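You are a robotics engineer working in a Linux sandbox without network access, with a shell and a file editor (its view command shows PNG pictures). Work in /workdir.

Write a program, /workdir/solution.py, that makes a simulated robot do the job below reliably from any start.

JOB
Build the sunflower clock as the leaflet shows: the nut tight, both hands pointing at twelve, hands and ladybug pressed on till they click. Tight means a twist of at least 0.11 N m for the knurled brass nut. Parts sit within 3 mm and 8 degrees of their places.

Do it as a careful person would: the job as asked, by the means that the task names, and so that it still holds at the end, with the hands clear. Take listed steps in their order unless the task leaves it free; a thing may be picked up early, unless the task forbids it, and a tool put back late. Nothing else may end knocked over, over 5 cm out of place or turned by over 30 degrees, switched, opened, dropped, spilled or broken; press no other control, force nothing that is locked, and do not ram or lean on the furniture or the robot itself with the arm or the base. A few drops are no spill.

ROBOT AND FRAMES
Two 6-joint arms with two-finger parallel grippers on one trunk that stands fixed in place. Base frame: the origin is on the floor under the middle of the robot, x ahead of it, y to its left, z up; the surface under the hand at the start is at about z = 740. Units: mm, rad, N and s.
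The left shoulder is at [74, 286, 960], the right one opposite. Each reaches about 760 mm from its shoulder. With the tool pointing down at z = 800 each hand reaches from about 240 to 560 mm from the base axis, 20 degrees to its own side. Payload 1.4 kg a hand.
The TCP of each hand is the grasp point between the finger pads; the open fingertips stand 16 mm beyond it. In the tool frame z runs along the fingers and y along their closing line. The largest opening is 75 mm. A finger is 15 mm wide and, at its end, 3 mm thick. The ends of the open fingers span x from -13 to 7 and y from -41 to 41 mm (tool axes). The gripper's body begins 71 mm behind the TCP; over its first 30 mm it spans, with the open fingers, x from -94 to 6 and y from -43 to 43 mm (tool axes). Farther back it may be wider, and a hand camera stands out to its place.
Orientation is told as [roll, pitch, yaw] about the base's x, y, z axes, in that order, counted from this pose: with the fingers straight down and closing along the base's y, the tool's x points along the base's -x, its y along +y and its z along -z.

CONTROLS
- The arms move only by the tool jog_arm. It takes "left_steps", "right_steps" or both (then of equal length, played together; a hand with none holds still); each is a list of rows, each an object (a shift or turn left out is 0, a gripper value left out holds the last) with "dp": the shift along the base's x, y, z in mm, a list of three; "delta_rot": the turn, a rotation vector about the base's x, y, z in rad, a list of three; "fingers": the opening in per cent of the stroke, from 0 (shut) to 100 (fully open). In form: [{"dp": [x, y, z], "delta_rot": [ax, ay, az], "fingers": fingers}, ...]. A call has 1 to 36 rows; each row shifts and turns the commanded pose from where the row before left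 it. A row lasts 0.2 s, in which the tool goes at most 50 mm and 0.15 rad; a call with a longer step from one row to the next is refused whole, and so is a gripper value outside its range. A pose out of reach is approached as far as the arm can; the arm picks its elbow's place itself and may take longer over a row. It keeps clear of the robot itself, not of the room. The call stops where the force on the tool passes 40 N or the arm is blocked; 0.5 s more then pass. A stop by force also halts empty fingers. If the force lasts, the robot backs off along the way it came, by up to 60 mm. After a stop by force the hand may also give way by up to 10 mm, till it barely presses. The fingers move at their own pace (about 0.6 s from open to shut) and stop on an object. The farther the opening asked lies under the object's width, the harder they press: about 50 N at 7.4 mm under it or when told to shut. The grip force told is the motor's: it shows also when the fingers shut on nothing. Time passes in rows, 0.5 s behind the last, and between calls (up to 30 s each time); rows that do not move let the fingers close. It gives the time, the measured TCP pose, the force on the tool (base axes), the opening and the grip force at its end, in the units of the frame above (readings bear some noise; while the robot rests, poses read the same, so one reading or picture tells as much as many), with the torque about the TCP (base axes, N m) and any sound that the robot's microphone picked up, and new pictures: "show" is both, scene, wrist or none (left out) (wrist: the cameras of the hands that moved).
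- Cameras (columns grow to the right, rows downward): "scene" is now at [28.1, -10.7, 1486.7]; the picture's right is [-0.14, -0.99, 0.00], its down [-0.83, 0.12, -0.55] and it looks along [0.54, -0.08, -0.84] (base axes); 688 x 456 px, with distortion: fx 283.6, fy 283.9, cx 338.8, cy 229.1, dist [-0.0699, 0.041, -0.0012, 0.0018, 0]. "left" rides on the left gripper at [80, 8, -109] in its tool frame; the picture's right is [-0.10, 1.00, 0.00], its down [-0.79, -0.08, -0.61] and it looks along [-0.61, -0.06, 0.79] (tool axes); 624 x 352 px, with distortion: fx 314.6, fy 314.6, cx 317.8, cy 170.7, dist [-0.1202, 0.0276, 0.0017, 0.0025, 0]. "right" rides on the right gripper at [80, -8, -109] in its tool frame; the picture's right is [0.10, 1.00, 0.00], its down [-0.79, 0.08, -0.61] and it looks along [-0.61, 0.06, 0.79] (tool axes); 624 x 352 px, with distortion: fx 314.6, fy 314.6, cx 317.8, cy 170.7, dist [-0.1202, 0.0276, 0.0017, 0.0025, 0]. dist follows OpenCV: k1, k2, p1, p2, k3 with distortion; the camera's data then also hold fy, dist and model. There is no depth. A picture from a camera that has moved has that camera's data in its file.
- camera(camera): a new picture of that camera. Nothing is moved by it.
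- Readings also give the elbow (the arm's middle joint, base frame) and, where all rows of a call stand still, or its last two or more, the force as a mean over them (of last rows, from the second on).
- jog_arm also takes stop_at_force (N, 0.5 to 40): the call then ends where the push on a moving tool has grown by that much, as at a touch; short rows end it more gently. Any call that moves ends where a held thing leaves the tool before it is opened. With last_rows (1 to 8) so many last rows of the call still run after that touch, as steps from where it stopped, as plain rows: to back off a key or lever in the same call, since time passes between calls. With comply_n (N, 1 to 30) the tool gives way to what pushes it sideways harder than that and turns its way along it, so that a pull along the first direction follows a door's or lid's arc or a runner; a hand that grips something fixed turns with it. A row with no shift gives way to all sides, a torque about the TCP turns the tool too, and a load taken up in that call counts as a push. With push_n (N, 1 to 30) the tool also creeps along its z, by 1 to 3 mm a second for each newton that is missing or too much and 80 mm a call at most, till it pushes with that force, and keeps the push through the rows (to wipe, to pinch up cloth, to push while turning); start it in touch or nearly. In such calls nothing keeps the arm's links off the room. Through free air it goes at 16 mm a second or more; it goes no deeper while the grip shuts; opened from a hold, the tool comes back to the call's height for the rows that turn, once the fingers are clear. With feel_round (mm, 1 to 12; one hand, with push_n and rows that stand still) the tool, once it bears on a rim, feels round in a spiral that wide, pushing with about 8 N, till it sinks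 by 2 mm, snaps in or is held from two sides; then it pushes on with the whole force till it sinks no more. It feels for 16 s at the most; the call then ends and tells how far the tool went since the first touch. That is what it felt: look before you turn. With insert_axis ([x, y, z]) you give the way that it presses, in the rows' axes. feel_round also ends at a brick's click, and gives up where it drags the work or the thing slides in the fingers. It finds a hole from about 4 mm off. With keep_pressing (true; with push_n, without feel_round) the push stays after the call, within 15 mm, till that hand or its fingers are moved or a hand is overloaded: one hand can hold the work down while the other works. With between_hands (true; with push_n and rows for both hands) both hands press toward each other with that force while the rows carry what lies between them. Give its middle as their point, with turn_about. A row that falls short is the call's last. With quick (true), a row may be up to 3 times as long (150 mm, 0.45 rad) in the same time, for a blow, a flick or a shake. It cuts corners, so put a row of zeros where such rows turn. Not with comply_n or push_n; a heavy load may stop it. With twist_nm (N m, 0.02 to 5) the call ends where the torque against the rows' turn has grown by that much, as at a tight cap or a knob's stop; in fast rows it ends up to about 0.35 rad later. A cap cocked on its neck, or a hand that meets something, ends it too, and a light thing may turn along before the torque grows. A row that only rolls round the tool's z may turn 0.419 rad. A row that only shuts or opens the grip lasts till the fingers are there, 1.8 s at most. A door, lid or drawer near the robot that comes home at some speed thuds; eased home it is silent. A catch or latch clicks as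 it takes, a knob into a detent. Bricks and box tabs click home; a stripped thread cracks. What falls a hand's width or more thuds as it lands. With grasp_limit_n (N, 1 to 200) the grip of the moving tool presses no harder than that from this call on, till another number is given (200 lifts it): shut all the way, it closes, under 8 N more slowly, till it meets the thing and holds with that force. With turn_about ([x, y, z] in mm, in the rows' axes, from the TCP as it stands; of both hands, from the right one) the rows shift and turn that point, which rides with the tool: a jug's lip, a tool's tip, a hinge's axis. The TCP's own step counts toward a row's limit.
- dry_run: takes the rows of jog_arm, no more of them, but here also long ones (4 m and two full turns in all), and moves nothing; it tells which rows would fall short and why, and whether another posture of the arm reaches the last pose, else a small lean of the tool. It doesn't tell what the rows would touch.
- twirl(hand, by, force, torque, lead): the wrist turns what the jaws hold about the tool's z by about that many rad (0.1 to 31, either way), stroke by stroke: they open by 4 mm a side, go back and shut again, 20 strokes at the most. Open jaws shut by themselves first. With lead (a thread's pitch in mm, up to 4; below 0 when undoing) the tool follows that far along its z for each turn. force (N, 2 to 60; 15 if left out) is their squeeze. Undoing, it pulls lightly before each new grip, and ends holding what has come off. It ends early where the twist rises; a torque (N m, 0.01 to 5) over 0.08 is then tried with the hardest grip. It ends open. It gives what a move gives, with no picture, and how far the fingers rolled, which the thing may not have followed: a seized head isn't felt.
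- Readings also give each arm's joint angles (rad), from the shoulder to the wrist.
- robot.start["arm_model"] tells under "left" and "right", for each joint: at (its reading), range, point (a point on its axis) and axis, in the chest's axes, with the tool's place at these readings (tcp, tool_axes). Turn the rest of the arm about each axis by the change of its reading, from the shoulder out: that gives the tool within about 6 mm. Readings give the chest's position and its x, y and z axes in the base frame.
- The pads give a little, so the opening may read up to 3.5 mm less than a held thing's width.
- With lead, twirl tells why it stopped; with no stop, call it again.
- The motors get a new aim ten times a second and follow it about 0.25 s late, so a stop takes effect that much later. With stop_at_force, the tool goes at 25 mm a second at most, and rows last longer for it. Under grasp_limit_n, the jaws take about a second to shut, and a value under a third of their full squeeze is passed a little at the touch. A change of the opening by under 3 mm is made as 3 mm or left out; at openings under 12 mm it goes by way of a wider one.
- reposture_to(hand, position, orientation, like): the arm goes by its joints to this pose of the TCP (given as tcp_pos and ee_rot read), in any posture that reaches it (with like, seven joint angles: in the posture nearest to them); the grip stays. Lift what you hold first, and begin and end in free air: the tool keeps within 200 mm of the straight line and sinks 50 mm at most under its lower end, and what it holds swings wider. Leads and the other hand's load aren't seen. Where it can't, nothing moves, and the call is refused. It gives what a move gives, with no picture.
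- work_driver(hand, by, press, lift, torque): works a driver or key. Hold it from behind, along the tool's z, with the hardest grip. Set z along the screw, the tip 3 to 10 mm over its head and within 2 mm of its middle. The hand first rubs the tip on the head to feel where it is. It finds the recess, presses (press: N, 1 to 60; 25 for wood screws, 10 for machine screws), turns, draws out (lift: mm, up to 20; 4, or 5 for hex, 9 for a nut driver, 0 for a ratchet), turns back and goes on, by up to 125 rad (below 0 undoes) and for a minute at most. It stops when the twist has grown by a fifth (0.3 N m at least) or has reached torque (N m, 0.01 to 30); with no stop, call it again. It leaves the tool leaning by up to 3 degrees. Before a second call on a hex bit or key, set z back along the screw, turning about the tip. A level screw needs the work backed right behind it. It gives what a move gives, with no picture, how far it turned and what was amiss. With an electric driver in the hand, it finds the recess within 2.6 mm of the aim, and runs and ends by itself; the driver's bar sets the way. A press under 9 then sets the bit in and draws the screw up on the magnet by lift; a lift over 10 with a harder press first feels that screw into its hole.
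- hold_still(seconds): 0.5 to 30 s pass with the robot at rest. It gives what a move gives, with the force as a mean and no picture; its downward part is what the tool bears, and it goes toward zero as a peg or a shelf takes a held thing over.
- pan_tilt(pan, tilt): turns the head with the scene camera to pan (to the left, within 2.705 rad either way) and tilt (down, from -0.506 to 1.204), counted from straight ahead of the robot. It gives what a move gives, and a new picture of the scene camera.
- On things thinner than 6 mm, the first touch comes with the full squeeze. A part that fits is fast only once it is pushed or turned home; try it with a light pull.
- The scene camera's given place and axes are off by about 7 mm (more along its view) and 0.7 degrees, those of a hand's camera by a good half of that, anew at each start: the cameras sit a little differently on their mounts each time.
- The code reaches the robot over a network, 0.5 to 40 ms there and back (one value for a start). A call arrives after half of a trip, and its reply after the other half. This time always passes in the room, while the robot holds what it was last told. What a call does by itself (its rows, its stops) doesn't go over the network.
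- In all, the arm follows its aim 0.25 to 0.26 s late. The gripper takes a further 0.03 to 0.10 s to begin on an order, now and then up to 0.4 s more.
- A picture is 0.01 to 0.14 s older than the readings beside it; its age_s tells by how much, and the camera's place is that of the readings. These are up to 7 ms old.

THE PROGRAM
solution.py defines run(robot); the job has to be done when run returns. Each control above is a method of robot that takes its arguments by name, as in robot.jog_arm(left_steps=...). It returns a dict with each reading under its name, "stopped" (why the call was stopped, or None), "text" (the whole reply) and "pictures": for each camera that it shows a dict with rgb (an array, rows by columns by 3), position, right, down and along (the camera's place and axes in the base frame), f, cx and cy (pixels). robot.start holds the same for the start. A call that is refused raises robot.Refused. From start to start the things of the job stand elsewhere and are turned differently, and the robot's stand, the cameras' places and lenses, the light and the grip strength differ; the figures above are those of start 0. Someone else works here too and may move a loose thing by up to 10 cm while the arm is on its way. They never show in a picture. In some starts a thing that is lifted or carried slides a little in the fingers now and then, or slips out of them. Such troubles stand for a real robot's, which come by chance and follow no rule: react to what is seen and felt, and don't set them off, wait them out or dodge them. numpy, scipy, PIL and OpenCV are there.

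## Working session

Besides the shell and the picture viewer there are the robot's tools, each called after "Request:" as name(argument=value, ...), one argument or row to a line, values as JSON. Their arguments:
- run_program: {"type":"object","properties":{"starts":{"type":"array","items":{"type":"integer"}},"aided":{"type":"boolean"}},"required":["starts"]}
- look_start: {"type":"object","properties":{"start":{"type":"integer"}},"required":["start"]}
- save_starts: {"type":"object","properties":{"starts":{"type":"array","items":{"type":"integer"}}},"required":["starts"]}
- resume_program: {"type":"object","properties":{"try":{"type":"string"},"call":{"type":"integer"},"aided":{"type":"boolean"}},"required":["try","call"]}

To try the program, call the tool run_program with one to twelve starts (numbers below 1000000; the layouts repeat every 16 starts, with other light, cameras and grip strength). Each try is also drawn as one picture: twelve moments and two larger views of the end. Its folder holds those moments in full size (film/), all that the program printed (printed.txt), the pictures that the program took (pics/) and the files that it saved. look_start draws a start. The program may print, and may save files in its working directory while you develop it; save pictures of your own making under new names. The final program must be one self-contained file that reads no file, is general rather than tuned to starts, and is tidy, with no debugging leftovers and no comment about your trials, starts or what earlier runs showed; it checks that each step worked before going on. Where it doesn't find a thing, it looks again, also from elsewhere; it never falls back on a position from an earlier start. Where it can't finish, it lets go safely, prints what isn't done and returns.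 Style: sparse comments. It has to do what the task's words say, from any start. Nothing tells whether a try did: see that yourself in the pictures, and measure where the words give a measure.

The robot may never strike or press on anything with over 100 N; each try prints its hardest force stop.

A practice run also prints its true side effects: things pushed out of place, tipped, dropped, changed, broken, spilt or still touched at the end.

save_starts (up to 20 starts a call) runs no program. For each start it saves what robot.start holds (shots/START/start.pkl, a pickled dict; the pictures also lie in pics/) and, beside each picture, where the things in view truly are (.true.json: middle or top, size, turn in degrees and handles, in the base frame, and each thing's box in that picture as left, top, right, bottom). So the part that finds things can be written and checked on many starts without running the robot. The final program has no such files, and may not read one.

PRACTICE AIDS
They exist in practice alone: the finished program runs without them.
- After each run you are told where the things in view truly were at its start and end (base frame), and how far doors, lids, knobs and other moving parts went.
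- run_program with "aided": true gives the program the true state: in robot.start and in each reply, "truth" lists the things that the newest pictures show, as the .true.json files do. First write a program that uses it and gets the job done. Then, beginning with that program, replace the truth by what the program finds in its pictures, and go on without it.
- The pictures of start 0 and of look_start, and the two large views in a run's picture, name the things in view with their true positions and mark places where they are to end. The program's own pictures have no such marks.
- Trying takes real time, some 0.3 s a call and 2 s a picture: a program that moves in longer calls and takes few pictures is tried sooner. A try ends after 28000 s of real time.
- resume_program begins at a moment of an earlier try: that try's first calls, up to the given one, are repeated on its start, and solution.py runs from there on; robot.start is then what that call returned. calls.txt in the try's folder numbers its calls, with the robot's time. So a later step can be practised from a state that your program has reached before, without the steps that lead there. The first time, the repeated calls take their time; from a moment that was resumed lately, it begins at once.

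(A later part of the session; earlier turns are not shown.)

```bash
cd /workdir && cat src/50_bench.py src/60_plan.py
```

```text
# ---------------------------------------------------------------- what lies where

BENCH = (190, 800, -740, 700)
TURNS = {"movement": ANY[::3], "orange petal": ENDS, "yellow petal": ENDS, "leaf": ENDS, "rack": ENDS}


class Thing:
    def __init__(self, kind, T, racked=False):
        self.kind, self.T, self.racked = kind, T, racked

    @property
    def shape(self):
        return SHAPES[self.kind]

    @property
    def middle(self):
        return apply(self.T, self.shape.middle)

    @property
    def perched(self):
        """Whether it lies on or against something; the dial's stand counts as table."""
        return self.T[2, 3] > TABLE + 5 + DIAL_STAND * (self.kind == "dial") or lean(self.T) > 0.1

    def floors(self):
        return (TABLE + DIAL_STAND, TABLE) if self.kind == "dial" else (TABLE,)


def stand_off(T, distance=75.0):
    return T @ pose((-0.15 * distance, 0, -distance))


class Bench:
    """The table as far as it is known, and the moves that serve to know it."""

    def __init__(self, robot):
        self.robot = robot
        self.arms = [Arm(robot, "right"), Arm(robot, "left")]
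        self.clock = self.rack = self.held = self.H = self.lost = None
        self.working, self.threaded = self.arms[0], False
        self.built = [(SHAPES["back"], HERE)]
        self.open = {kind: list(seats) for kind, seats in SEATS.items()}
        self.loose, self.doubted, self.fixtures, self.ground = [], [], {}, None
        self.skew = np.zeros(3)

    def obstacles(self, without=None):
        things = [(s, self.clock @ T) for s, T in self.built] if self.clock is not None else []
        things += [(SHAPES["rack"], self.rack)] if self.rack is not None else []
        return things + list(self.fixtures.items()) + [(t.shape, t.T) for t in self.loose if t is not without]

    def travel(self, arm, T, opening=None, show=False):
        """To the pose T, as low as clears everything."""
        for other in self.arms:
            if other is not arm:
                self.park(other)
        self.working = arm
        self.cross(arm, T, opening, show)

    def cross(self, arm, T, opening=None, show=False):
        points = arm.points(max(arm.width, opening or 0))
        if self.held and arm is self.working:
            points = np.vstack([points, apply(self.H, self.held.shape.points[::3])])
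        A, things = arm.T, self.obstacles(self.held)

        def clear(q):
            U = arm.chain.fk(q)
            P = apply(U, points)
            return P[:, 2].min() > TABLE + 18 and arm.slack(U, arm.width) > -1 and gap(P, things) > 11

        for z in np.r_[np.arange(min(A[2, 3], T[2, 3]), 900, 10), 900]:
            a, b = raised(A, max(0, z - A[2, 3])), raised(T, max(0, z - T[2, 3]))
            over = [arm.chain.ik(a)] + arm.arc(a, b)
            if all(clear(p + (q - p) * s) for p, q in zip(over, over[1:]) for s in (0, 0.33, 0.67)):
                break
        rise = arm.straight(A, a, 30)
        if rise and opening is not None:
            arm.follow(rise)
            rise = []
        arm.glide(rise + over[1:] + arm.straight(b, T, 30), opening=opening, show=show)

    def park(self, arm):
        if not arm.parked:
            turn = -1.25 if arm.side == "right" else math.asin(min(0.85, (arm.wall - 150 - arm.chain.base[1]) / 240))
            self.cross(arm, stance(arm.chain.base + [240 * math.cos(turn), 240 * math.sin(turn), 960], min(turn, 0.3)))
            arm.parked = True

    def on_rack(self):
        return [(SHAPES["rack"], HERE)] + [(t.shape, ON_RACK[t.kind]) for t in self.loose if t.racked]

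    def set_rack(self, T):
        self.rack = T
        for thing in self.loose:
            if thing.racked:
                thing.T = T @ ON_RACK[thing.kind]

    def is_built(self, kind, T):
        middle = apply(inv(self.clock) @ T, SHAPES[kind].middle)
        return any(s is SHAPES[kind] and norm((apply(U, s.middle) - middle)[:2]) < 25 for s, U in self.built)

    def missing(self, kind):
        at_hand = [t.kind for t in self.loose + [self.held] if t] + ["nut"] * self.threaded
        return max(0, len(self.open[kind]) - at_hand.count(kind))

    def is_new(self, thing):
        others = [t for t in self.loose if t.kind == thing.kind or not (t.perched or thing.perched)]
        return not self.is_built(thing.kind, thing.T) and all(norm(t.middle - thing.middle) > 20 for t in others)

    def survey(self):
        """Finds the clock and the loose parts from above, with the arms out of the way."""
        for arm in self.arms:
            self.park(arm)
        if self.ground is None:
            self.loose = [Thing(kind, HERE, True) for kind in ON_RACK]
            edge = find_left_edge(View(self.robot.pan_tilt(pan=0.45, tilt=1.05)["pictures"]["scene"]))
            log("edge", edge)  #D
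            if edge is not None:
                left = self.arms[1]
                left.wall, left.parked = edge + 55, False
                self.park(left)
        self.loose = [t for t in self.loose if t.kind in ON_RACK or t.perched]
        clock = rack = None
        for pan, tilt in ((0, 1.05), (-0.45, 1.05), (0.45, 1.05), (0, 0.85)):
            view = View(self.robot.pan_tilt(pan=pan, tilt=tilt)["pictures"]["scene"])
            view.T[:3, 3] += self.skew
            for T in spot(view, self.built, TABLE, BENCH, least=0.45):
                if self.clock is not None and norm((self.clock - T)[:2, 3]) < 15:
                    view.T[:2, 3] += (self.clock - T)[:2, 3]
                    T = self.clock if abs(heading(inv(T) @ self.clock)) < 0.1 else levelled(T, TABLE)
                self.clock = clock = T if clock is None else clock
            if clock is None:
                continue
            for T in spot(view, self.on_rack(), TABLE, BENCH, least=0.6) if rack is None else ():
                rack = T
                self.set_rack(T)
            if LEAFLET not in self.fixtures and (foot := find_leaflet(view)) is not None:
                self.fixtures[LEAFLET] = foot
            for kind in filter(self.missing, SEATS):
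                z = TABLE + DIAL_STAND * (kind == "dial")
                for T in spot(view, [(SHAPES[kind], HERE)], z, BENCH, len(self.open[kind]) + 2, least=0.6):
                    thing = Thing(kind, T)
                    doubts = sum(t.kind == kind and norm(t.middle - thing.middle) < 20 for t in self.doubted)
                    if self.missing(kind) and self.is_new(thing) and doubts < 2:
                        self.loose.append(thing)
            if self.rack is not None and not any(map(self.missing, SEATS)):
                break
        if clock is None or self.rack is None:
            raise Trouble("the %s is not to be seen" % ("clock's back" if clock is None else "rack"))
        if self.ground is None:
            self.ground = np.vstack([apply(T, s.corners)[:, :2] for s, T in self.obstacles() if s is not LEAFLET])
            self.arms[1].wall = max(self.arms[1].wall, self.ground[:, 1].max() + 125)
            self.fixtures.update({STAND: levelled(t.T, TABLE) for t in self.loose if t.kind == "dial"})
        log("survey", [(k, self.missing(k)) for k in SEATS if self.missing(k)], [(t.kind[:3], t.T[:2, 3].round()) for t in self.loose])  #D

    def eyeing(self, arm, target, yaw, pitch, distance):
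        """The tool's pose that has target in the clear part of its picture."""
        T = stance((0, 0, 0), arm.bearing(target) + yaw, pitch)
        T[:3, 3] = target - T[:3, :3] @ (np.array([-0.49, 0, 0.87]) * distance + arm.mount[:3, 3])
        return T

    def vantage(self, arm, site, yaws):
        """A pose that looks at the site as steeply as the arm can, from the first of these sides that serves; or None."""
        poses = (self.eyeing(arm, site, yaw, pitch, distance)
                 for pitch, distance in ((0.25, 240), (0, 260), (-0.3, 280), (-0.6, 340), (-0.85, 420)) for yaw in yaws)
        return next((T for T in poses if arm.slack(T, 75) > 0.02 and T[2, 3] > 835), None)

    def calibrate(self, arm):
        """Learns how far each joint is off its reading, from several views of the clock."""
        first = not any(a.calibrated for a in self.arms)
        start, seen = self.clock, []
        sigma = np.r_[[0.03] * 6, (10, 10, 0.1) if first else (2, 2, 0.01)]

        def misfit(x):
            clock = inv(levelled(start, TABLE) @ flat(x[6], x[7], 0, x[8]))
            each = [untwist(clock @ arm.chain.fk(q + x[:6]) @ T) / [1.5, 1.5, 0.8, 0.004, 0.004, 0.004] for q, T in seen]
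            return np.r_[np.concatenate(each), x / sigma]

        grid = list(itertools.product((0, 0.45, -0.45, 0.7, -0.7, 0.9, -0.9), (0.1, -0.2, -0.4, -0.55, -0.7), range(255, 450, 45)))
        for wish in ((0.9 * SIDE[arm.side], -0.2, 255), (0, -0.55, 255), (0, 0.1, 255), (-0.9 * SIDE[arm.side], -0.2, 255)):
            grid.sort(key=lambda view: norm(np.subtract(view, wish) / [1, 0.8, 250]))
            poses = ((view, self.eyeing(arm, levelled(self.clock, TABLE)[:3, 3], *view)) for view in grid)
            chosen, T = next(((view, T) for view, T in poses if arm.slack(T, 75) > 0.02 and T[2, 3] > 835), (None, None))
            if T is None:
                break
            grid = [view for view in grid if view[:2] != chosen[:2]]
            self.travel(arm, T, show=True)
            view = arm.view()
            found = self.clock_in(view, [20, 20, 20, 0.1, 0.1, 0.1], (30, 20, 14, 10, 8, 5, 3, 2, 2))
            if found is not None:
                seen.append((arm.joints - arm.offset, arm.mount @ inv(view.T) @ found))
                x = least_squares(misfit, np.zeros(9), x_scale=sigma).x
                log(" cal", untwist(inv(self.clock) @ found) * DEG, x * 1e3)  #D
                arm.offset, self.clock = x[:6], levelled(start, TABLE) @ flat(x[6], x[7], 0, x[8])
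        if len(seen) < 2:
            raise Trouble("the %s hand's camera doesn't find the clock" % arm.side)
        arm.calibrated = True
        shift = (self.clock - start)[:3, 3] * [1, 1, 0]
        if first and norm(shift) < 30:
            self.skew = shift
            for T in [t.T for t in self.loose] + list(self.fixtures.values()) + [self.rack]:
                T[:3, 3] += shift

    def clock_in(self, view, sigma, reaches, others=()):
        found = refine(view, self.built, self.clock, sigma, others, reaches)
        if not found.good(0.5, 40):
            for T in spot(view, self.built, TABLE, around(self.clock, 130), least=0.4):
                again = refine(view, self.built, T, np.maximum(sigma, [8, 8, 3, 0, 0, 0.1]), others, (20, 14, 8, 5, 3, 2, 2))
                found = max(found, again, key=lambda f: f.share)
        log("   clock %.2f %d" % (found.share, found.count), untwist(inv(self.clock) @ found.T) * DEG)  #D
        if self.held and self.held.kind == "dial" and not found.good(0.3, 30) and found.count < 70 * found.share + 1:
            return self.clock
        return found.T if found.good(0.3, 30) else None

    def pin_down(self, view, thing, T, turns=(0,), reaches=(10, 7, 5, 3, 2, 2), sigma=None, pivot=HERE, shape=None):
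        """The best fit of a thing near the pose T; sigma is the doubt about a pivot on the thing."""
        mid, others = pose(thing.shape.middle), [(s, U) for s, U in self.obstacles(thing) if norm((U - T)[:2, 3]) < 220]
        if sigma is None:
            firm = thing.kind in SNAPS or thing.kind == "nut"
            sigma = [4, 4, 3, 0.1, 0.1, 0.15] if lean(T) > 0.06 else [6, 6, 0.3 if firm else 2, 0.01, 0.01, 0.2]
        parts = [(shape or thing.shape, inv(pivot))]
        fits = [refine(view, parts, T @ mid @ flat(0, 0, 0, a) @ inv(mid) @ pivot, sigma, others, reaches) for a in turns]
        found = max(fits, key=lambda f: f.share + 0.03 * (f is fits[0]))
        found.T = found.T @ inv(pivot)
        if thing.kind == "dial":
            found.T, lead = dial_heading(view, found.T)
            found.share *= lead > 0.04
            log("   dial lead %.2f" % lead)  #D
        log("   %s %s %d" % (thing.kind, " ".join("%.2f" % f.share for f in fits), found.count), untwist(inv(T) @ found.T) * DEG)  #D
        return found

    def rescan_rack(self, view):
        mid = pose(SHAPES["rack"].middle)
        for T in spot(view, self.on_rack(), TABLE, around(self.rack, 130), least=0.4):
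            fits = [refine(view, self.on_rack(), T @ mid @ flat(0, 0, 0, a) @ inv(mid), [6, 6, 2, 0.01, 0.01, 0.2],
                           reaches=(14, 10, 7, 5, 3, 2, 2)) for a in ENDS]
            found = max(fits, key=lambda f: f.share)
            log("   rack %.2f %.2f z %.1f" % (fits[0].share, fits[1].share, found.T[2, 3]), untwist(inv(self.rack) @ found.T) * DEG)  #D
            if found.good(0.4, 60):
                self.set_rack(found.T)

    def rescan(self, view, target):
        """Brings the target and the things near it up to date."""
        if target.racked:
            self.rescan_rack(view)
        box, guesses = around(pose(target.middle), 115), [target.T]
        for kind in SEATS:
            mine = [t for t in self.loose if t.kind == kind and not t.perched and norm(t.middle - target.middle) < 200]
            for z in mine[0].floors() if mine and (kind != "dial" or target in mine) else ():
                poses = [T for T in spot(view, [(SHAPES[kind], HERE)], z, box, len(mine) + 1) if not self.is_built(kind, T)]
                cost = np.array([[norm(apply(T, t.shape.middle) - t.middle) for T in poses] for t in mine])
                for i, j in zip(*linear_sum_assignment(np.sqrt(cost))):
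                    if mine[i] is target and cost[i, j] < 150:
                        guesses.append(poses[j])
                    elif cost[i, j] < 25:
                        found = self.pin_down(view, mine[i], poses[j], TURNS.get(kind, (0,)))
                        mine[i].T = found.T if found.good(0.45, 12) else mine[i].T
        turns, seen = TURNS.get(target.kind, (0,)), Fit(None, 0.0, 0)
        for T in guesses + [None]:
            if seen.share < 0.8 and (T is not None or seen.count):
                found = self.pin_down(view, target, seen.T if T is None else T, turns)
                seen = found if found.good(seen.share + 0.02, 12) else seen
        if not seen.good(0.45, 12):
            self.lose(target, "the %s isn't where it was")
        target.T = seen.T

    def lose(self, thing, why):
        self.loose = [t for t in self.loose if t is not thing]
        self.doubted.append(thing)
        self.lost = thing.middle
        raise Trouble(why % thing.kind)


# ---------------------------------------------------------------- choosing a way

PITCHES = (0.0, -0.2, -0.35, -0.5, -0.63, -0.75, -0.85, -0.92, -0.98, 0.25)
DETOUR = 0.6


@functools.lru_cache(maxsize=None)
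def hold(kind, pitch, yaw):
    """The tool's pose in the frame of the part that it takes."""
    x, z, _ = HOLDS[kind][yaw]
    R = stance((0, 0, 0), yaw, pitch)[:3, :3]
    anchor = 4 if pitch < 0 else -2 if pitch > 0 else 0
    z += 3 * abs(math.sin(pitch)) + max(0.0, 40 * (-pitch - 0.92)) * (z < 5)
    return pose(np.array([x, 0, z]) - R @ [anchor, 0, TIP], R)


def foremost(scores):
    """The better ways of each arm."""
    ranked = [sorted((w for w in scores if w[0].side == side), key=scores.get, reverse=True) for side in SIDE]
    return [way for ways in ranked for n, way in enumerate(ways[:24]) if n < 4 or scores[way] > scores[ways[0]] - 0.35]


def beyond(P, points):
    """How far points of the plane lie outside the hull of others."""
    walls = ConvexHull(points[:, :2]).equations
    return (P[..., :2] @ walls[:, :2].T + walls[:, 2]).max(-1)


def apart(P, things):
    return np.min([np.full(P.shape[:-1], 99.0)] + [beyond(P, apply(T, b)) for s, T in things for b in s.blocks], axis=0)


def between(A, B, n):
    """Level poses from A to B, A left out."""
    turn = wrap(heading(B) - heading(A))
    return [flat(*(A + (B - A) * s)[:3, 3], heading(A) + turn * s) for s in np.arange(1, n + 1) / n]


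class Planner(Bench):
    """A way is (arm, pitch, yaw): the tool's lean about its closing line, and its heading on the part."""

    def rate(self, kind, T, way, things, lift=50):
        """How well a way serves for the part at the pose T; None if it doesn't."""
        arm, pitch, yaw = way
        U, width = T @ hold(kind, pitch, yaw), HOLDS[kind][yaw][2]
        slack = arm.slack(U, width + 16)
        if slack > 0.012:
            slack = min(slack, arm.slack(raised(U, lift)), arm.slack(stand_off(U), width + 16))
        if slack <= 0.012:
            return None
        points = arm.points(width + 8)
        if apply(U, points[-18:])[:, 2].min() < TABLE + 2.5:
            return None
        room = min(gap(apply(V, points), things) for V in (U, stand_off(U, 20)))
        if room < 0.5:
            return None
        awkward = 0.1 * abs(math.sin(yaw)) * (kind in SNAPS) + 0.1 * (width > 60)
        return 2.5 * min(slack - 0.08, 0) + 0.04 * min(room - 5, 0) - 0.5 * pitch ** 2 - 0.1 * abs(pitch) - awkward

    def ways(self, kind):
        return list(itertools.product(self.arms, PITCHES, HOLDS[kind]))

    def takes(self, thing, T, ways=None):
        things = [(s, U) for s, U in self.obstacles(thing) if norm((U - T)[:2, 3]) < s.radius + 200]
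        rated = ((way, self.rate(thing.kind, T, way, things)) for way in ways or self.ways(thing.kind))
        return {way: score for way, score in rated if score is not None}

    def puts(self, kind, seat, clock, things):
        if kind == "nut":
            spans = {(arm, pitch): np.ptp(self.stroke(arm, pitch, clock)) for arm in self.arms for pitch in PITCHES}
            return {way: 0.15 * min(spans[way[:2]] - 2.5, 0) - 2 * way[1] ** 2 for way in self.ways(kind) if spans[way[:2]] > 0.5}
        lift = LEDGES[kind][0] - seat[2, 3] + 25
        rated = ((way, self.rate(kind, clock @ seat, way, things, lift)) for way in self.ways(kind))
        hiding = 4.0 if kind == "dial" else 1.5
        return {way: score - hiding * way[1] ** 2 for way, score in rated if score is not None}

    def stroke(self, arm, pitch, clock):
        """The widest span of headings through which the arm can turn the nut."""
        seat, G = levelled(clock, TABLE) @ SEATS["nut"][0], hold("nut", pitch, 0)
        yaws = arm.bearing(seat[:3, 3]) + np.arange(-2.2, 2.21, 0.1)
        free = [all(arm.slack(flat(*seat[:3, 3], a) @ raised(G, h)) > 0.035 for h in (0, 35)) for a in yaws]
        spans = [[a for a, _ in group] for ok, group in itertools.groupby(zip(yaws, free), lambda pair: pair[1]) if ok]
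        widest = max(spans, key=len, default=[0])
        return widest[0], widest[-1]

    def places(self, thing):
        """Points of the table that have room for the thing's middle, the nearest to the clock first."""
        x, y = np.meshgrid(np.arange(250, 620, 20.0), np.arange(-560, 500, 20.0))
        P, size = np.c_[x.ravel(), y.ravel()], thing.shape.bound
        taken = self.obstacles(thing) + [(SHAPES[k], self.clock @ s) for k in self.open for s in self.open[k]]
        room = np.minimum(apart(P, taken), -beyond(P, self.ground))
        order = np.argsort(np.hypot(*(P - [380, self.clock[1, 3]]).T) - 4 * np.minimum(room, size + 30))
        return [P[k] for k in order if room[k] > size + 4]

    def relay(self, thing, takes, puts, shunned=None):
        """The score of a way and a pose on the table to bring the thing to, from where one of the puts can take it."""
        options, ideal = [], 1.3 * max(takes.values()) + max(puts.values())
        for n, place in enumerate([p for p in self.places(thing) if shunned is None or norm(p - shunned[:2]) > 230][:150]):
            if len({k for *_, k in options}) > 5 and max(options, key=lambda option: option[0])[0] > ideal - 0.01 * n:
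                break
            for yaw in ANY:
                T = flat(*place, TABLE, yaw) @ pose(-thing.shape.middle * [1, 1, 0])
                there = self.takes(thing, T, foremost(takes))
                onward = self.takes(thing, T, foremost(puts)) if there else None
                if onward:
                    way = max(there, key=lambda w: there[w] + takes[w])
                    score = 0.3 * there[way] + takes[way] + max(onward[w] + puts[w] for w in onward) - 0.002 * n
                    options.append((score, way, T, n))
        return max(options, key=lambda option: option[0], default=(-9, None, None, 0))[:3]

    def plan(self, kind):
        """The next move for this kind: the thing, a seat, a way to take it, and a pose on the table if it goes by one."""
        things, seats = [t for t in self.loose if t.kind == kind], self.open[kind]
        if not things:
            raise Trouble("no %s is to be seen" % kind)
        takes = [self.takes(t, t.T) for t in things]
        puts = [self.puts(kind, s, self.clock, self.obstacles()) for s in seats]
        direct = [[max(((a[w] + b[w], w) for w in a if w in b), key=lambda pair: pair[0], default=(-9, None))
                   for b in puts] for a in takes]
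        relayed = np.add.outer(*([max(a.values(), default=-3) for a in rated] for rated in (takes, puts))) - DETOUR
        worth = np.maximum(relayed, [[score for score, _ in row] for row in direct])

        def urge(pair):
            i, j = pair
            way = direct[i][j][1] if worth[i, j] > relayed[i, j] else max(takes[i], key=takes[i].get, default=None)
            return worth[i, j] + (way is not None and 0.6 * (not way[0].parked))

        i, j = max(zip(*linear_sum_assignment(-worth)), key=urge)
        score, way = direct[i][j]
        if takes[i] and puts[j] and score < relayed[i, j]:
            other, carry, T = self.relay(things[i], takes[i], puts[j])
            if other - DETOUR > score:
                return things[i], seats[j], carry, T
        return things[i], seats[j], way, None

    def strain(self, clock):
        """How far beyond easy reach the open seats would lie."""
        total = 0.0
        for kind, seats in self.open.items():
            arms = self.arms
            if kind in ON_RACK:
                arms = [min(arms, key=lambda arm: norm(self.rack[:3, 3] - arm.chain.base))]
            for seat in seats:
                p = apply(clock @ seat, SHAPES[kind].middle * (kind not in ON_RACK))
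                reach = min(norm((p - arm.chain.base)[:2]) for arm in arms)
                total += (max(0, reach - (440 if kind in ON_RACK else 490), 3 * (265 - p[0])) / 50) ** 2
        return total

    def shut_out(self, thing, by):
        """The ways to take a thing that there would be without these obstacles."""
        rest = [(s, T) for s, T in self.obstacles(thing) if not any(s is other and np.array_equal(T, U) for other, U in by)]
        return [way for way in self.ways(thing.kind) if self.rate(thing.kind, thing.T, way, rest) is not None]

    def frees(self, thing, ways, things):
        return any(self.rate(thing.kind, thing.T, way, things) is not None for way in ways)

    def clearing(self, blocked):
        """A loose thing that is in the way to the blocked one, a way to take it and a pose to bring it to; or None."""
        near = [t for t in self.loose if t is not blocked and not t.racked and norm(t.middle - blocked.middle) < 200]
        ways = self.shut_out(blocked, [(t.shape, t.T) for t in near])
        if ways:
            way = min(ways, key=lambda way: sum(not self.frees(blocked, [way], [(t.shape, t.T)]) for t in near))
            for thing in near:
                if not self.frees(blocked, [way], [(thing.shape, thing.T)]) and (takes := self.takes(thing, thing.T)):
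                    _, carry, T = self.relay(thing, takes, takes, blocked.middle)
                    if carry:
                        return thing, carry, T
        return None

    def better_place(self, blocked=None):
        """A way to take the clock by its movement and a pose to slide it to; or None.

        There its open seats are nearer, or it is out of the way to the blocked thing."""
        ways = self.shut_out(blocked, self.obstacles()[:len(self.built)]) if blocked else None
        clock, seat = levelled(self.clock, TABLE), SEATS["movement"][0]
        mine = [(s, T) for s, T in self.built if s is not SHAPES["movement"]]
        others = self.obstacles()[len(self.built):]
        outline_ = np.vstack([apply(T, s.points[s.points[:, 2] < 0.1][::3]) for s, T in mine])
        goals = [flat(*(clock[:3, 3] + [x, y, 0]), heading(clock) + a)
                 for x in range(-140, 1, 20) for y in range(-120, 121, 20) for a in (0, 0.4, -0.4, 0.9, -0.9, 1.5, -1.5)]
        costs = [self.strain(T) + norm((T - clock)[:2, 3]) / 100 + abs(wrap(heading(T) - heading(clock))) for T in goals]
        here = self.puts("movement", seat, clock, [(s, clock @ T) for s, T in mine] + others)
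        most = self.strain(clock) + 4 if ways else 0.7 * self.strain(clock) - 0.5
        for k in [k for k in np.argsort(costs) if costs[k] < most][:400]:
            if ways and not self.frees(blocked, ways, [(s, goals[k] @ T) for s, T in self.built]):
                continue
            swept = np.array([apply(T, outline_) for T in between(clock, goals[k], 6)])
            if beyond(swept[-1], self.ground).max() < 3 and apart(swept, others).min() > min(10, apart(apply(clock, outline_), others).min()):
                for way in sorted(here, key=here.get, reverse=True):
                    if all(self.rate("movement", T @ seat, way, others) is not None for T in between(clock, goals[k], 4)):
                        return way, goals[k]
        return None
```

```bash
cd /workdir && cat src/70_hands.py
```

```text
# ---------------------------------------------------------------- handling parts

class Hands(Planner):
    """The part in hand is held, and H is its pose in the tool's frame."""

    def opening(self, arm, U, width, things):
        """The widest opening that keeps the fingers well clear at the pose U."""
        rooms = {w: min(4, gap(apply(U, arm.points(w)), things)) for w in np.minimum(75, width + np.array([16, 12, 8]))}
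        return float(max(rooms, key=rooms.get))

    def close_in(self, arm, U):
        for _ in range(2):
            arm.line(U, step=10)
            miss = (arm.T - U)[:3, 3]
            if abs(miss[2]) < 1.5 and norm(miss) < 3:
                return
        if norm(miss) > 4.5:
            raise Trouble("the fingers don't get down to their place")

    def take(self, thing, way):
        """Grips the thing; gives False if it lies otherwise than planned."""
        arm, pitch, yaw = way
        G, width, planned = hold(thing.kind, pitch, yaw), HOLDS[thing.kind][yaw][2], thing.T
        lookout = self.vantage(arm, thing.middle, [0]) if pitch < -0.6 else None
        self.travel(arm, stand_off(planned @ G) if lookout is None else lookout, min(75, width + 16), show=True)
        self.rescan(arm.view(), thing)
        moved = untwist(inv(planned @ G) @ thing.T @ G)
        if norm(moved[:3]) > 22 or norm(moved[3:]) > 0.3 or not self.takes(thing, thing.T, [way]):
            return False
        opening = self.opening(arm, thing.T @ G, width, self.obstacles(thing))
        if lookout is not None:
            self.travel(arm, raised(stand_off(thing.T @ G, 22), 25))
        arm.line(stand_off(thing.T @ G, 22), step=25 if lookout is None else 8, opening=opening, show=True)
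        found = self.pin_down(arm.view(), thing, thing.T)
        if found.good(0.35, 10):
            thing.T = found.T
        elif found.count >= 10 * found.share:
            self.lose(thing, "the %s isn't under the fingers")
        self.close_in(arm, thing.T @ G)
        H = inv(arm.T) @ thing.T
        log("   miss", untwist(G @ H) * DEG)  #D
        H[1, 3] -= (H @ G)[1, 3]
        arm.grip(0, show=True)
        if abs(arm.width - width + 1) > 3.5:
            self.lose(thing, "the fingers missed the %s")
        self.loose.remove(thing)
        self.held, self.H, self.way, thing.racked = thing, H, way, False
        found = self.in_hand(arm, arm.view(), (6, 4, 3, 2, 2), [2, 1, 0.3, 0.015, 0.015, 0.08])
        if found.good(0.35, 12):
            self.H = inv(arm.T) @ found.T
        return True

    def in_hand(self, arm, view, reaches, sigma, shape=None, tipped=0.0):
        """Fits the held part; sigma is about the pinch, with y along the closing line."""
        x, z, _ = HOLDS[self.held.kind][self.way[2]]
        pinch = flat(x, 0, z + 3, self.way[2])
        T = arm.T @ self.H @ pinch @ pose(R=about(1, tipped)) @ inv(pinch)
        return self.pin_down(view, self.held, T, (0,), reaches, sigma, pinch, shape)

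    def has_slipped(self, arm):
        return arm.width < HOLDS[self.held.kind][self.way[2]][2] - 6

    def let_go(self, arm, lift=40):
        """Opens, rises and looks."""
        width = HOLDS[self.held.kind][self.way[2]][2] if self.held else arm.width
        near = [(s, T) for s, T in self.obstacles() if gap(apply(arm.T, arm.points(width + 3)), [(s, T)]) > 0.5]
        self.held = None
        arm.grip(self.opening(arm, arm.T, width, near))
        arm.line(raised(arm.T, lift), show=True)

    def put_down(self, arm, T):
        thing = self.held
        self.travel(arm, raised(T, 22) @ inv(self.H), show=True)
        self.check_grip(arm, arm.view())
        path = arm.straight(arm.T, T @ inv(self.H), 8)
        self.touch(arm, path + path[-1:], 1.5)
        thing.T = levelled(arm.T @ self.H, T[2, 3])
        self.loose.append(thing)
        self.let_go(arm)
        self.rescan(arm.view(), thing)

    def touch(self, arm, path, push, **options):
        """Follows a path that may end in contact, with a push at its end."""
        why = arm.follow(path, free=False, push=np.r_[np.zeros(len(path)), push / 2, push][2:], **options)
        if why:
            raise Trouble("the %s arm was stopped: %s" % (arm.side, why))

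    def check_grip(self, arm, view):
        """Takes note if the part has slid in the fingers."""
        if self.has_slipped(arm):
            raise Trouble("the %s has slipped out" % self.held.kind)
        T, P = arm.T @ self.H, self.held.shape.points
        P, shape = P[view.within(view.project(apply(T, P)))], NUT_TOP if self.held.kind == "nut" else None
        found = self.in_hand(arm, view, (5, 3, 2, 2), [1.5, 0.7, 1, 0.015, 0.03, 0.06], shape)
        if not found.good(0.85, 15):
            wide = [self.in_hand(arm, view, (16, 12, 8, 5, 3, 2, 2), [5, 0.7, 4, 0.015, 0.15, 0.15], shape)]
            wide += [self.in_hand(arm, view, (8, 5, 3, 2, 2), [1.5, 0.7, 1, 0.015, 0.1, 0.06], shape, a) for a in (0.2, -0.2)]
            found = max([found] + wide, key=lambda f: f.share + 0.15 * (f is found))
        shift = np.linalg.norm(view.project(apply(found.T, P)) - view.project(apply(T, P)), axis=1).mean()
        if found.good(0.5, 15) and shift > 1.5:
            log("   SLID %.1f px" % shift)  #D
            self.H = inv(arm.T) @ found.T

    def regard(self, arm, far=False, others=()):
        """Brings the clock and the part in hand up to date with the newest picture."""
        view = arm.view()
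        mine = [(self.held.shape, arm.T @ self.H)] if self.held else others
        clock = self.clock_in(view, [4, 4, 3, 0.015, 0.015, 0.02 + 0.03 * far], (16, 12) * far + (8, 5, 3, 2, 2), mine)
        if clock is None:
            raise Trouble("the clock isn't where it was")
        self.clock = clock
        if self.held:
            self.check_grip(arm, view)
        return view

    def off(self, arm, seat):
        """The held part's pose as seen from the seat."""
        return inv(self.clock @ seat) @ arm.T @ self.H

    def hover(self, arm, seat, h):
        arm.line(raised(self.clock @ seat, h) @ inv(self.H), show=True)
        self.regard(arm)
        log("  hover", untwist(self.off(arm, seat)) * DEG)  #D

    def approach(self, arm, seat):
        """Brings the held part over its seat; gives the height above the seat of the first ledge to aim for."""
        kind = self.held.kind
        top, first = LEDGES[kind][0] - seat[2, 3], TIGHTEST.get(kind, LEDGES[kind][0]) - seat[2, 3]
        for _ in range(3):
            self.travel(arm, raised(self.clock @ seat, top + 22) @ inv(self.H), show=True)
            self.regard(arm, far=True)
            log("  over", untwist(self.off(arm, seat)) * DEG)  #D
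            if norm(self.off(arm, seat)[:2, 3]) < 12:
                break
        if arm.slack(self.clock @ seat @ inv(self.H)) <= 0 or lean(self.H @ hold(kind, *self.way[1:])) > 0.35:
            raise Trouble("the %s can't be brought to its seat as it is held" % kind)
        self.hover(arm, seat, top + 7)
        if first < top:
            self.hover(arm, seat, first + 5)
        return first

    def sink(self, arm, seat, level, push=0.0):
        """Lowers the part straight toward a height above its seat; gives the height that it gets to."""
        path = arm.straight(arm.T, raised(arm.T, min(-0.5, level - self.off(arm, seat)[2, 3])), 5)
        self.touch(arm, path + path[-1:] * bool(push), push)
        return self.off(arm, seat)[2, 3]

    def descend(self, arm, seat, aim, ledges, floor):
        """Lowers the part gently past the ledges; gives the one that it comes to stand on and where, or None."""
        within = 0.45 if self.held.kind in SNAPS else 0.7
        for _ in range(3):
            if self.off(arm, seat)[2, 3] < ledges[0] + 3:
                arm.follow([arm.joints - np.eye(6)[1] * 0.01])
            turn = arm.aim_at(self.H, self.clock @ seat @ flat(*aim, ledges[0]), within)
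            self.touch(arm, [arm.joints + np.eye(6)[1] * (turn + 0.004)], 0)
            log("  aimed", aim, untwist(self.off(arm, seat)) * DEG)  #D
            if norm(self.off(arm, seat)[:2, 3] - aim) < 1.6 or self.off(arm, seat)[2, 3] < ledges[0] - 2.8:
                break
        for ledge in ledges:
            height = self.sink(arm, seat, ledge - 3.5)
            stood = self.off(arm, seat)[:3, 3]
            if height > ledge - 2.5 and self.sink(arm, seat, ledge - 1, 3.0) > ledge - 3.3:
                return ledge, stood
        height = self.sink(arm, seat, floor, 2.5)
        ledge = min(ledges + [floor + (self.held.kind in SNAPS)], key=lambda z: abs(z - height))
        return (ledge if ledge in ledges else None), stood

    def insert(self, arm, seat, floor=0.0):
        """Lowers the held part into its seat; where it comes to stand on a ledge, tries again close by."""
        kind = self.held.kind
        first, ledges = self.approach(arm, seat), [z - seat[2, 3] for z in LEDGES[kind]]
        spots = np.array(list(itertools.product(np.arange(-3, 3.1, 0.25), repeat=2)))
        close = np.linalg.norm(spots[:, None] - spots, axis=2) < 0.75
        sight = unit(inv(self.clock @ seat)[:2, :3] @ (arm.T @ arm.mount)[:3, 2])
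        chance = np.exp(-0.5 * (spots @ sight) ** 2 - (spots @ [-sight[1], sight[0]]) ** 2)
        for _ in range(20):
            arm.heard = ""
            ledge, stood = self.descend(arm, seat, spots[(close @ chance).argmax()], [z for z in ledges if z <= first], floor)
            log("  landed", ledge, stood, untwist(self.off(arm, seat)) * DEG, arm.reply[arm.side + "_contact_force"], arm.heard)  #D
            if kind == "dial" and ledge in (None, ledges[-1]):
                if self.turn_in(arm, seat):
                    return
            elif ledge is None and (self.press_home(arm) if kind in SNAPS else kind == "nut" or self.bed_in(arm, seat)):
                return
            elif ledge is not None:
                first = min(ledges, key=lambda z: abs(z - stood[2]))
                T = arm.T @ self.H
                ray = (T - arm.T @ arm.mount)[:3, 3]
                self.H = inv(arm.T) @ pose(ray * np.clip(0.7 * (first - stood[2]), -2.5, 2.5) / ray[2]) @ T
            chance *= np.where(np.linalg.norm(spots - stood[:2], axis=1) < 0.75, 0.25, 1)
            arm.bear(arm.T, 0, rows=1)
            self.hover(arm, seat, first + 6)
        raise Trouble("the %s doesn't go into its seat" % kind)

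    def bed_in(self, arm, seat):
        """Presses the part down lightly, and sees that it has gone down and not merely tipped in the fingers."""
        self.sink(arm, seat, 0, 4.0)
        arm.bear(arm.T, 0, rows=1, show=True)
        before = self.H
        self.check_grip(arm, arm.view())
        log("  bedded", untwist(self.off(arm, seat)) * DEG)  #D
        return self.off(arm, seat)[2, 3] < 4.5 and lean(inv(before) @ self.H) < 0.17

    def turn_in(self, arm, seat):
        """Turns the dial to and fro till its pin drops in."""
        for swing in (0, 0.05, 0.11, 0.2):
            turns = np.r_[np.arange(0, swing, 0.015), np.arange(swing, -swing, -0.015), np.arange(-swing, 0, 0.03), 0]
            path = [arm.chain.ik(self.clock @ seat @ flat(0, 0, 0, a) @ inv(self.H)) for a in turns]
            if swing:
                arm.follow(path, free=False, push=2.5)
                log("  turned", untwist(self.off(arm, seat)) * DEG)  #D
            if self.off(arm, seat)[2, 3] < 2.5:
                self.sink(arm, seat, 0, 4.0)
                arm.bear(arm.T, 0, rows=1)
                self.built = [(s, seat_of(s, T) if s in (SHAPES["orange petal"], SHAPES["yellow petal"]) else T) for s, T in self.built]
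                return True
        return False

    def press_home(self, arm):
        """Presses till the part clicks."""
        T = arm.T
        for force in (12, 17, 23, 30):
            if not arm.heard:
                arm.bear(T, force)
                log("  press", force, arm.reply[arm.side + "_contact_force"], arm.heard, (arm.T - T)[:3, 3])  #D
        clicked = bool(arm.heard)
        arm.bear(raised(T, -1.0 * clicked), 0)
        return clicked

    def settled(self, view, kind, seat, others, wide=False):
        """The best fit of a part about its seat, and how it lies there as seen from the brink that it may droop over."""
        shape, sigma, reaches = SHAPES[kind], [1, 1, 0.7, 0.02, 0.06, 0.06], (6, 4, 3, 2, 2)
        if kind == "nut":
            shape, sigma, reaches = NUT_TOP, [0.7, 0.7, 4, 0.02, 0.02, 0.01], (9,) + reaches
        elif kind in SNAPS:
            sigma = [1, 1, 0.3, 0.02, 0.02, 0.1]
        elif wide:
            sigma, reaches = [4, 4, 3, 0.1, 0.15, 0.15], (14, 10) + reaches
        brink = pose((BRINKS.get(kind, 0), 0, 3.5 * (kind == "nut")))
        starts = [self.clock @ seat @ brink @ pose(R=about(1, a)) for a in ((0.12, 0, 0.26) if kind in BRINKS else (0,))]
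        fits = [refine(view, [(shape, pose((-brink[0, 3], 0, 0)))], T, sigma, others, reaches) for T in starts]
        found = max(fits, key=lambda f: f.share + 0.05 * (f is fits[0]))
        E = inv(self.clock @ seat @ brink) @ found.T
        log("  settled %s %.2f %d" % (kind, found.share, found.count), untwist(E) * DEG)  #D
        sits = norm(E[:2, 3]) < 2.8 and abs(E[2, 3]) < (7 if kind == "nut" else 3) and lean(E) < 0.36
        sits &= kind in SNAPS or abs(heading(E)) < 0.14
        found.T = seat @ brink @ (pose(R=E[:3, :3]) if sits and kind != "nut" else E) @ pose((-brink[0, 3], 0, 0))
        return found, sits

    def seated(self, view, kind, seat):
        """The part's pose on the clock if the picture shows it in its seat (the nut: on its thread), else None."""
        found, sits = self.settled(view, kind, seat, [(s, self.clock @ T) for s, T in self.built])
        return found.T if sits and found.good(0.3 if kind == "movement" else 0.4, 12) else None

    def inspect(self, view):
        """Notes how the petals and leaves droop; one that has left its seat counts as loose again."""
        for entry in [(s, T) for s, T in self.built if KINDS[s] in BRINKS]:
            rest = [(s, T) for s, T in self.built if T is not entry[1]]
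            kind, seat, others = KINDS[entry[0]], seat_of(*entry), [(s, self.clock @ T) for s, T in rest]
            found, sits = self.settled(view, kind, seat, others)
            if sits and found.good(0.6, 20):
                self.built = rest + [(entry[0], found.T)]
            elif found.count > 30 * found.share:
                astray, sits = self.settled(view, kind, seat, others, wide=True)
                if not sits and astray.good(max(0.7, found.share + 0.25), 35):
                    self.built = rest
                    self.open[kind].append(seat)
                    self.loose.append(Thing(kind, self.clock @ astray.T))

    def tick_off(self, kind, seat, T):
        self.built.append((NUT_TOP if kind == "nut" else SHAPES[kind], seat if kind in ("movement", "dial") else T))
        self.open[kind] = [s for s in self.open[kind] if not np.array_equal(s, seat)]

    def install(self, arm, seat):
        kind = self.held.kind
        self.insert(arm, seat)
        self.lost, self.placed = apply(self.clock @ seat, SHAPES[kind].middle), kind
        self.let_go(arm)
        for _ in range(2):
            T = self.seated(self.regard(arm, kind == "dial", [(SHAPES[kind], self.clock @ seat)]), kind, seat)
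            if T is not None:
                return self.tick_off(kind, seat, T)
            arm.line(raised(arm.T, 30), show=True)
        raise Trouble("the %s isn't in its seat" % kind)

    def slide(self, way, goal):
        """Slides the clock over the table by its movement."""
        arm, pitch, yaw = way
        G, planned = SEATS["movement"][0] @ hold("movement", pitch, yaw), self.clock
        self.travel(arm, stand_off(planned @ G), 68, show=True)
        self.regard(arm, far=True)
        if norm((self.clock - planned)[:2, 3]) > 15:
            return
        arm.line(stand_off(self.clock @ G, 22), show=True)
        self.regard(arm)
        self.close_in(arm, self.clock @ G)
        arm.grip(0)
        start, H = levelled(self.clock, self.clock[2, 3]), inv(arm.T) @ self.clock
        n = math.ceil(max(norm((goal - start)[:2, 3]) / 8, abs(wrap(heading(goal) - heading(start))) / 0.06))
        arm.follow([arm.chain.ik(T @ inv(H)) for T in between(start, levelled(goal, start[2, 3]), n)], free=False, push=1.5)
        arm.bear(arm.T, 0, rows=1)
        self.clock = levelled(arm.T @ H, start[2, 3])
        self.let_go(arm)
        self.inspect(self.regard(arm, far=True))

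    def twist_on(self, arm):
        """The moment with which the nut resists a clockwise turn, friction included."""
        axis = arm.T[:3, 2]
        return float(np.array(arm.reply[arm.side + "_moment"]) @ axis / axis[2])

    def is_tight(self, arm, idle):
        """Whether several readings agree on a twist well over what the nut needs."""
        readings = [self.twist_on(arm) - idle]
        while len(readings) < 5 and np.mean(readings) > TIGHT:
            arm.jog([{}])
            readings.append(self.twist_on(arm) - idle)
        log("  twist", np.array(readings) * 100, arm.heard)  #D
        return np.mean(readings) > TIGHT + 0.06

    def screw(self, arm, pitch):
        """Runs the nut down its thread stroke by stroke, and tightens it."""
        seat, G = SEATS["nut"][0], hold("nut", pitch, 0)
        low, high = self.stroke(arm, pitch, self.clock)
        idle, careful, run = [0.04], 0, 0.0

        def at(yaw, h=0.0):
            return flat(*(self.clock @ seat)[:3, 3], yaw) @ raised(G, h)

        def path(a, b, step, h=0.0):
            return [arm.chain.ik(at(yaw, h)) for yaw in np.linspace(a, b, max(1, math.ceil(abs(b - a) / step)) + 1)[1:]]

        def now():
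            return (low + high) / 2 + wrap(heading(arm.T @ inv(G)) - (low + high) / 2)

        while run < 80:
            back = arm.straight(arm.T, at(now(), 10), 10) + path(now(), high, 0.14, 10) + [arm.chain.ik(at(high, 9))]
            arm.glide(back, opening=42, show=True)
            self.seated(self.regard(arm), "nut", seat)
            self.close_in(arm, at(high))
            arm.grip(0)
            if abs(arm.width - 24.7) > 3.5:
                break
            while now() - low > 0.25:
                start = now()
                if careful:
                    arm.follow(path(start, start - 0.15, 0.04) + [arm.chain.ik(at(start - 0.15))] * 2, free=False, push=8.0)
                    log("  slow %.2f %.3f" % (run, start - now()), "lead %.3f" % (arm.chain.ik(arm.aim) - arm.q)[5])  #D
                    if self.is_tight(arm, np.median(idle)):
                        arm.bear(at(now()), 0, rows=2)
                        return self.let_go(arm)
                    careful = careful - 1 if self.twist_on(arm) - np.median(idle) < TIGHT else 3
                elif arm.follow(path(start, low, 0.14), free=False, push=4.0, twist_nm=0.14):
                    careful = 3
                    log("  stop %.1f %.2f" % (run + start - now(), self.twist_on(arm)), arm.reply["stopped"][:30] if arm.reply["stopped"] else "")  #D
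                else:
                    careful = 3 * (self.twist_on(arm) - np.median(idle) > TIGHT)
                    idle.append(self.twist_on(arm))
                    log("  stroke %.1f %.2f" % (run + start - now(), self.twist_on(arm)), (inv(at(now())) @ arm.T)[:3, 3])  #D
                run += max(0.1, start - now())
                if run > 80:
                    break
            arm.bear(at(now()), 0, rows=1)
            arm.grip(42)
        self.threaded, self.lost = False, apply(self.clock, seat[:3, 3])
        raise Trouble("the nut doesn't take the thread")
```

```bash
cd /workdir && cat src/80_job.py
```

```text
# ---------------------------------------------------------------- the job

class Job(Hands):
    def __init__(self, robot):
        super().__init__(robot)
        self.slides, self.inspected = 0, False
        self.way = self.placed = None

    def nearest(self, p):
        return min(self.arms, key=lambda arm: norm((p - arm.chain.base)[:2]) + 100 * (arm is not self.working))

    def ready(self, arm):
        """Whether the arm was calibrated already; it is afterwards."""
        return arm.calibrated or bool(self.calibrate(arm))

    def hard_to_reach(self, kind, seat):
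        """Whether the clock should come nearer; once the dial is on, it can't be taken any more."""
        if kind == "dial":
            seats = [(k, s) for k in self.open for s in self.open[k]]
            return any(max(self.puts(k, s, self.clock, []).values(), default=-9) < -0.2 for k, s in seats)
        return max(self.puts(kind, seat, self.clock, self.obstacles()).values(), default=-9) < -0.5

    def look_over(self):
        """Inspects the petals and leaves from two sides before the dial covers them."""
        arm = self.nearest(self.clock[:3, 3])
        self.ready(arm)
        for side in (1, -1):
            if (T := self.vantage(arm, apply(self.clock, (0, 0, DECK)), (0.8 * side, 0.4 * side, 0))) is not None:
                self.travel(arm, T, 75, show=True)
                self.inspect(self.regard(arm, far=True))
        self.inspected = not any(self.open[kind] for kind in BRINKS)

    def tighten(self):
        puts = self.puts("nut", None, self.clock, [])
        if not puts:
            raise Trouble("the nut is out of reach")
        arm, pitch, _ = max(puts, key=lambda way: puts[way] + 0.2 * (way[0] is self.working))
        if self.ready(arm):
            low, high = self.stroke(arm, pitch, self.clock)
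            if arm.parked or norm((arm.T - self.clock)[:2, 3]) > 25:
                self.travel(arm, flat(*apply(self.clock, (0, 0, 95)), (low + high) / 2) @ hold("nut", pitch, 0), 42, True)
                self.regard(arm, far=True)
            self.screw(arm, pitch)
            self.tick_off("nut", *self.open["nut"] * 2)

    def advance(self, kind):
        """One move toward having a part of this kind in its seat."""
        if kind == "nut" and self.threaded:
            return self.tighten()
        thing, seat, way, T = self.plan(kind)
        log("PLAN", kind, thing.T[:2, 3], way and (way[0].side, way[1], round(way[2], 2)), "seat", seat[:2, 3], "via", None if T is None else T[:2, 3])  #D
        blocked = None if self.takes(thing, thing.T) else thing
        movable = self.slides < 4 and not self.open["movement"] and self.open["dial"]
        if movable and (blocked or self.hard_to_reach(kind, seat)) and (better := self.better_place(blocked)):
            log("SLIDE", untwist(inv(self.clock) @ better[1]) * DEG)  #D
            if self.ready(better[0][0]):
                self.slides += 1
                self.slide(*better)
            return
        if kind == "dial" and not self.inspected:
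            return self.look_over()
        if blocked and (aside := self.clearing(thing)):
            log("ASIDE", aside[0].kind)  #D
            thing, way, T = aside
        if way is None:
            self.lose(thing, "the %s can't be brought to its seat")
        arm, self.placed = way[0], None
        if self.ready(arm) and self.take(thing, way):
            if T is not None:
                self.put_down(arm, T)
            elif kind == "nut":
                low, high = self.stroke(arm, way[1], self.clock)
                yaw = np.clip(arm.bearing(self.clock[:3, 3]), low + 0.2, high - 0.2) - way[2]
                self.insert(arm, seat @ flat(0, 0, 0, yaw - heading(self.clock)), THREAD_START - seat[2, 3])
                self.threaded = True
                self.let_go(arm, 20)
            else:
                self.install(arm, seat)

    def withdraw(self):
        """Lifts the working hand out of whatever it is in."""
        arm = self.working
        if self.held and self.has_slipped(arm):
            self.lost, self.held = apply(arm.T @ self.H, self.held.shape.middle), None
        if not arm.parked:
            arm.bear(arm.T, 0, rows=1)
            if not self.held:
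                arm.grip(arm.width + 10)
            arm.follow(arm.straight(arm.T, raised(arm.T, max(20, 840 - arm.T[2, 3]))), free=False)

    def lay_aside(self):
        """Puts the held part down on a free spot."""
        thing, arm = self.held, self.working
        poses = (flat(*place, TABLE, yaw) @ pose(-thing.shape.middle * [1, 1, 0]) for place in self.places(thing) for yaw in ANY)
        if thing.kind == "dial" and STAND in self.fixtures:
            poses = itertools.chain(poses, (self.fixtures[STAND] @ flat(0, 0, DIAL_STAND, yaw) for yaw in ANY))
        for T in poses:
            U = T @ inv(self.H)
            if min(arm.slack(V, 75) for V in (U, raised(U, 40))) > 0.02 and gap(apply(U, arm.points(arm.width + 10)), self.obstacles()) > 1:
                return self.put_down(arm, T)
        raise Trouble("there is no room to put the %s down" % thing.kind)

    def rests(self, view, thing, T):
        """The poses along the line of sight through T at which the thing would lie on something."""
        P, things = apply(T, thing.shape.points[::2]), self.obstacles()
        ray = apply(T, thing.shape.middle) - view.T[:3, 3]
        shifts = [ray / ray[2] * (TABLE + h - P[:, 2].min()) for h in range(75)]
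        free = [False] + [gap(P + shift, things) > -0.5 for shift in shifts]
        return [pose(shift) @ T for shift, below, here in zip(shifts, free, free[1:]) if here and not below]

    def pick_out(self, view, kind, site):
        """Looks in a picture for a stray part near the site, wherever it has come to rest."""
        thing, fits = Thing(kind, HERE), []
        for rough in spot(view, [(thing.shape, HERE)], TABLE + 15, around(pose(site), 140), 6, bare=False, least=0.35):
            for T in self.rests(view, thing, rough):
                if self.is_new(Thing(kind, T)):
                    fits.append(self.pin_down(view, thing, T, TURNS.get(kind, (0,)), (14, 10, 7, 5, 3, 2, 2), [6, 6, 2, 0.2, 0.2, 0.3]))
        for found in sorted(fits, key=lambda f: -f.share)[:3]:
            for T in sorted(self.rests(view, thing, found.T), key=lambda T: norm((T - found.T)[:3, 3]))[:1]:
                if lean(T) < 0.12 and T[2, 3] < TABLE + 6:
                    T = levelled(T, TABLE)
                again = self.pin_down(view, thing, T)
                thing.T = again.T
                if again.good(0.5, 14) and self.is_new(thing):
                    return self.loose.append(thing)

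    def check_seats(self, view, kind):
        """Takes note of a missing part that sits in a seat after all."""
        for seat in self.open[kind]:
            T = self.seated(view, kind, seat) if self.missing(kind) else None
            if T is None:
                continue
            if kind == "nut":
                self.threaded = True
            elif kind in SNAPS and self.placed != kind:
                self.loose.append(Thing(kind, raised(self.clock @ T, 2)))
            else:
                self.tick_off(kind, seat, T)

    def hunt(self, kind):
        """Looks for a missing part with the hands' cameras: where it was last, on the clock, then all over."""
        sweep = [np.array([x, y, TABLE]) for y in (-130, 130, -380, 380, -600) for x in (350, 570)]
        for n, site in enumerate([self.lost] * 3 * (self.lost is not None) + [self.clock[:3, 3]] + sweep):
            site, arm = np.r_[site[:2], TABLE + 15], self.nearest(site)
            self.ready(arm)
            if (T := self.vantage(arm, site, np.roll([0, 1.0, -1.0], n))) is not None:
                self.travel(arm, T, 75, show=True)
                view = arm.view()
                clock = self.clock_in(view, [6, 6, 3, 0.015, 0.015, 0.05], (16, 12, 8, 5, 3, 2, 2))
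                if clock is not None:
                    self.clock = clock
                    self.check_seats(view, kind)
                if self.missing(kind):
                    self.pick_out(view, kind, site)
                log("HUNT", kind, site, self.missing(kind))  #D
            if not self.missing(kind):
                return
        raise Trouble("the %s is not to be found" % kind)

    def recover(self, kind):
        self.withdraw()
        self.survey()
        self.inspected = False
        if self.held:
            self.lay_aside()
        elif self.missing(kind) and (self.lost is not None or all(t.kind != kind for t in self.loose)):
            self.hunt(kind)
        self.lost = None

    def work(self):
        moves, troubles, upset = dict.fromkeys(SEATS, 0), dict.fromkeys(SEATS, 0), False
        while kind := next((kind for kind in SEATS if self.open[kind]), None):
            snapshot(self)  #D
            moves[kind] += 1
            if moves[kind] > 18 + 6 * len(SEATS[kind]):
                raise Trouble("the %s doesn't get done" % kind)
            try:
                if not any(arm.calibrated for arm in self.arms):
                    self.survey()
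                    self.calibrate(self.nearest(self.clock[:3, 3]))
                elif upset:
                    self.recover(kind)
                else:
                    self.advance(kind)
                upset = False
            except Trouble as trouble:
                troubles[kind], upset = troubles[kind] + 1, True
                log("TROUBLE", trouble)  #D
                if troubles[kind] > 7 + len(SEATS[kind]):
                    raise

    def stand_down(self):
        """Leaves the hands empty and clear of the work."""
        with contextlib.suppress(Trouble):
            if any(self.open.values()):
                self.withdraw()
            if self.held:
                self.lay_aside()
        for arm in self.arms:
            with contextlib.suppress(Trouble):
                self.park(arm)


def run(robot):
    job = Job(robot)
    try:
        job.work()
    except Trouble as trouble:
        print("Not done: %s (%s)." % (", ".join(kind for kind in SEATS if job.open[kind]), trouble))
    job.stand_down()
```

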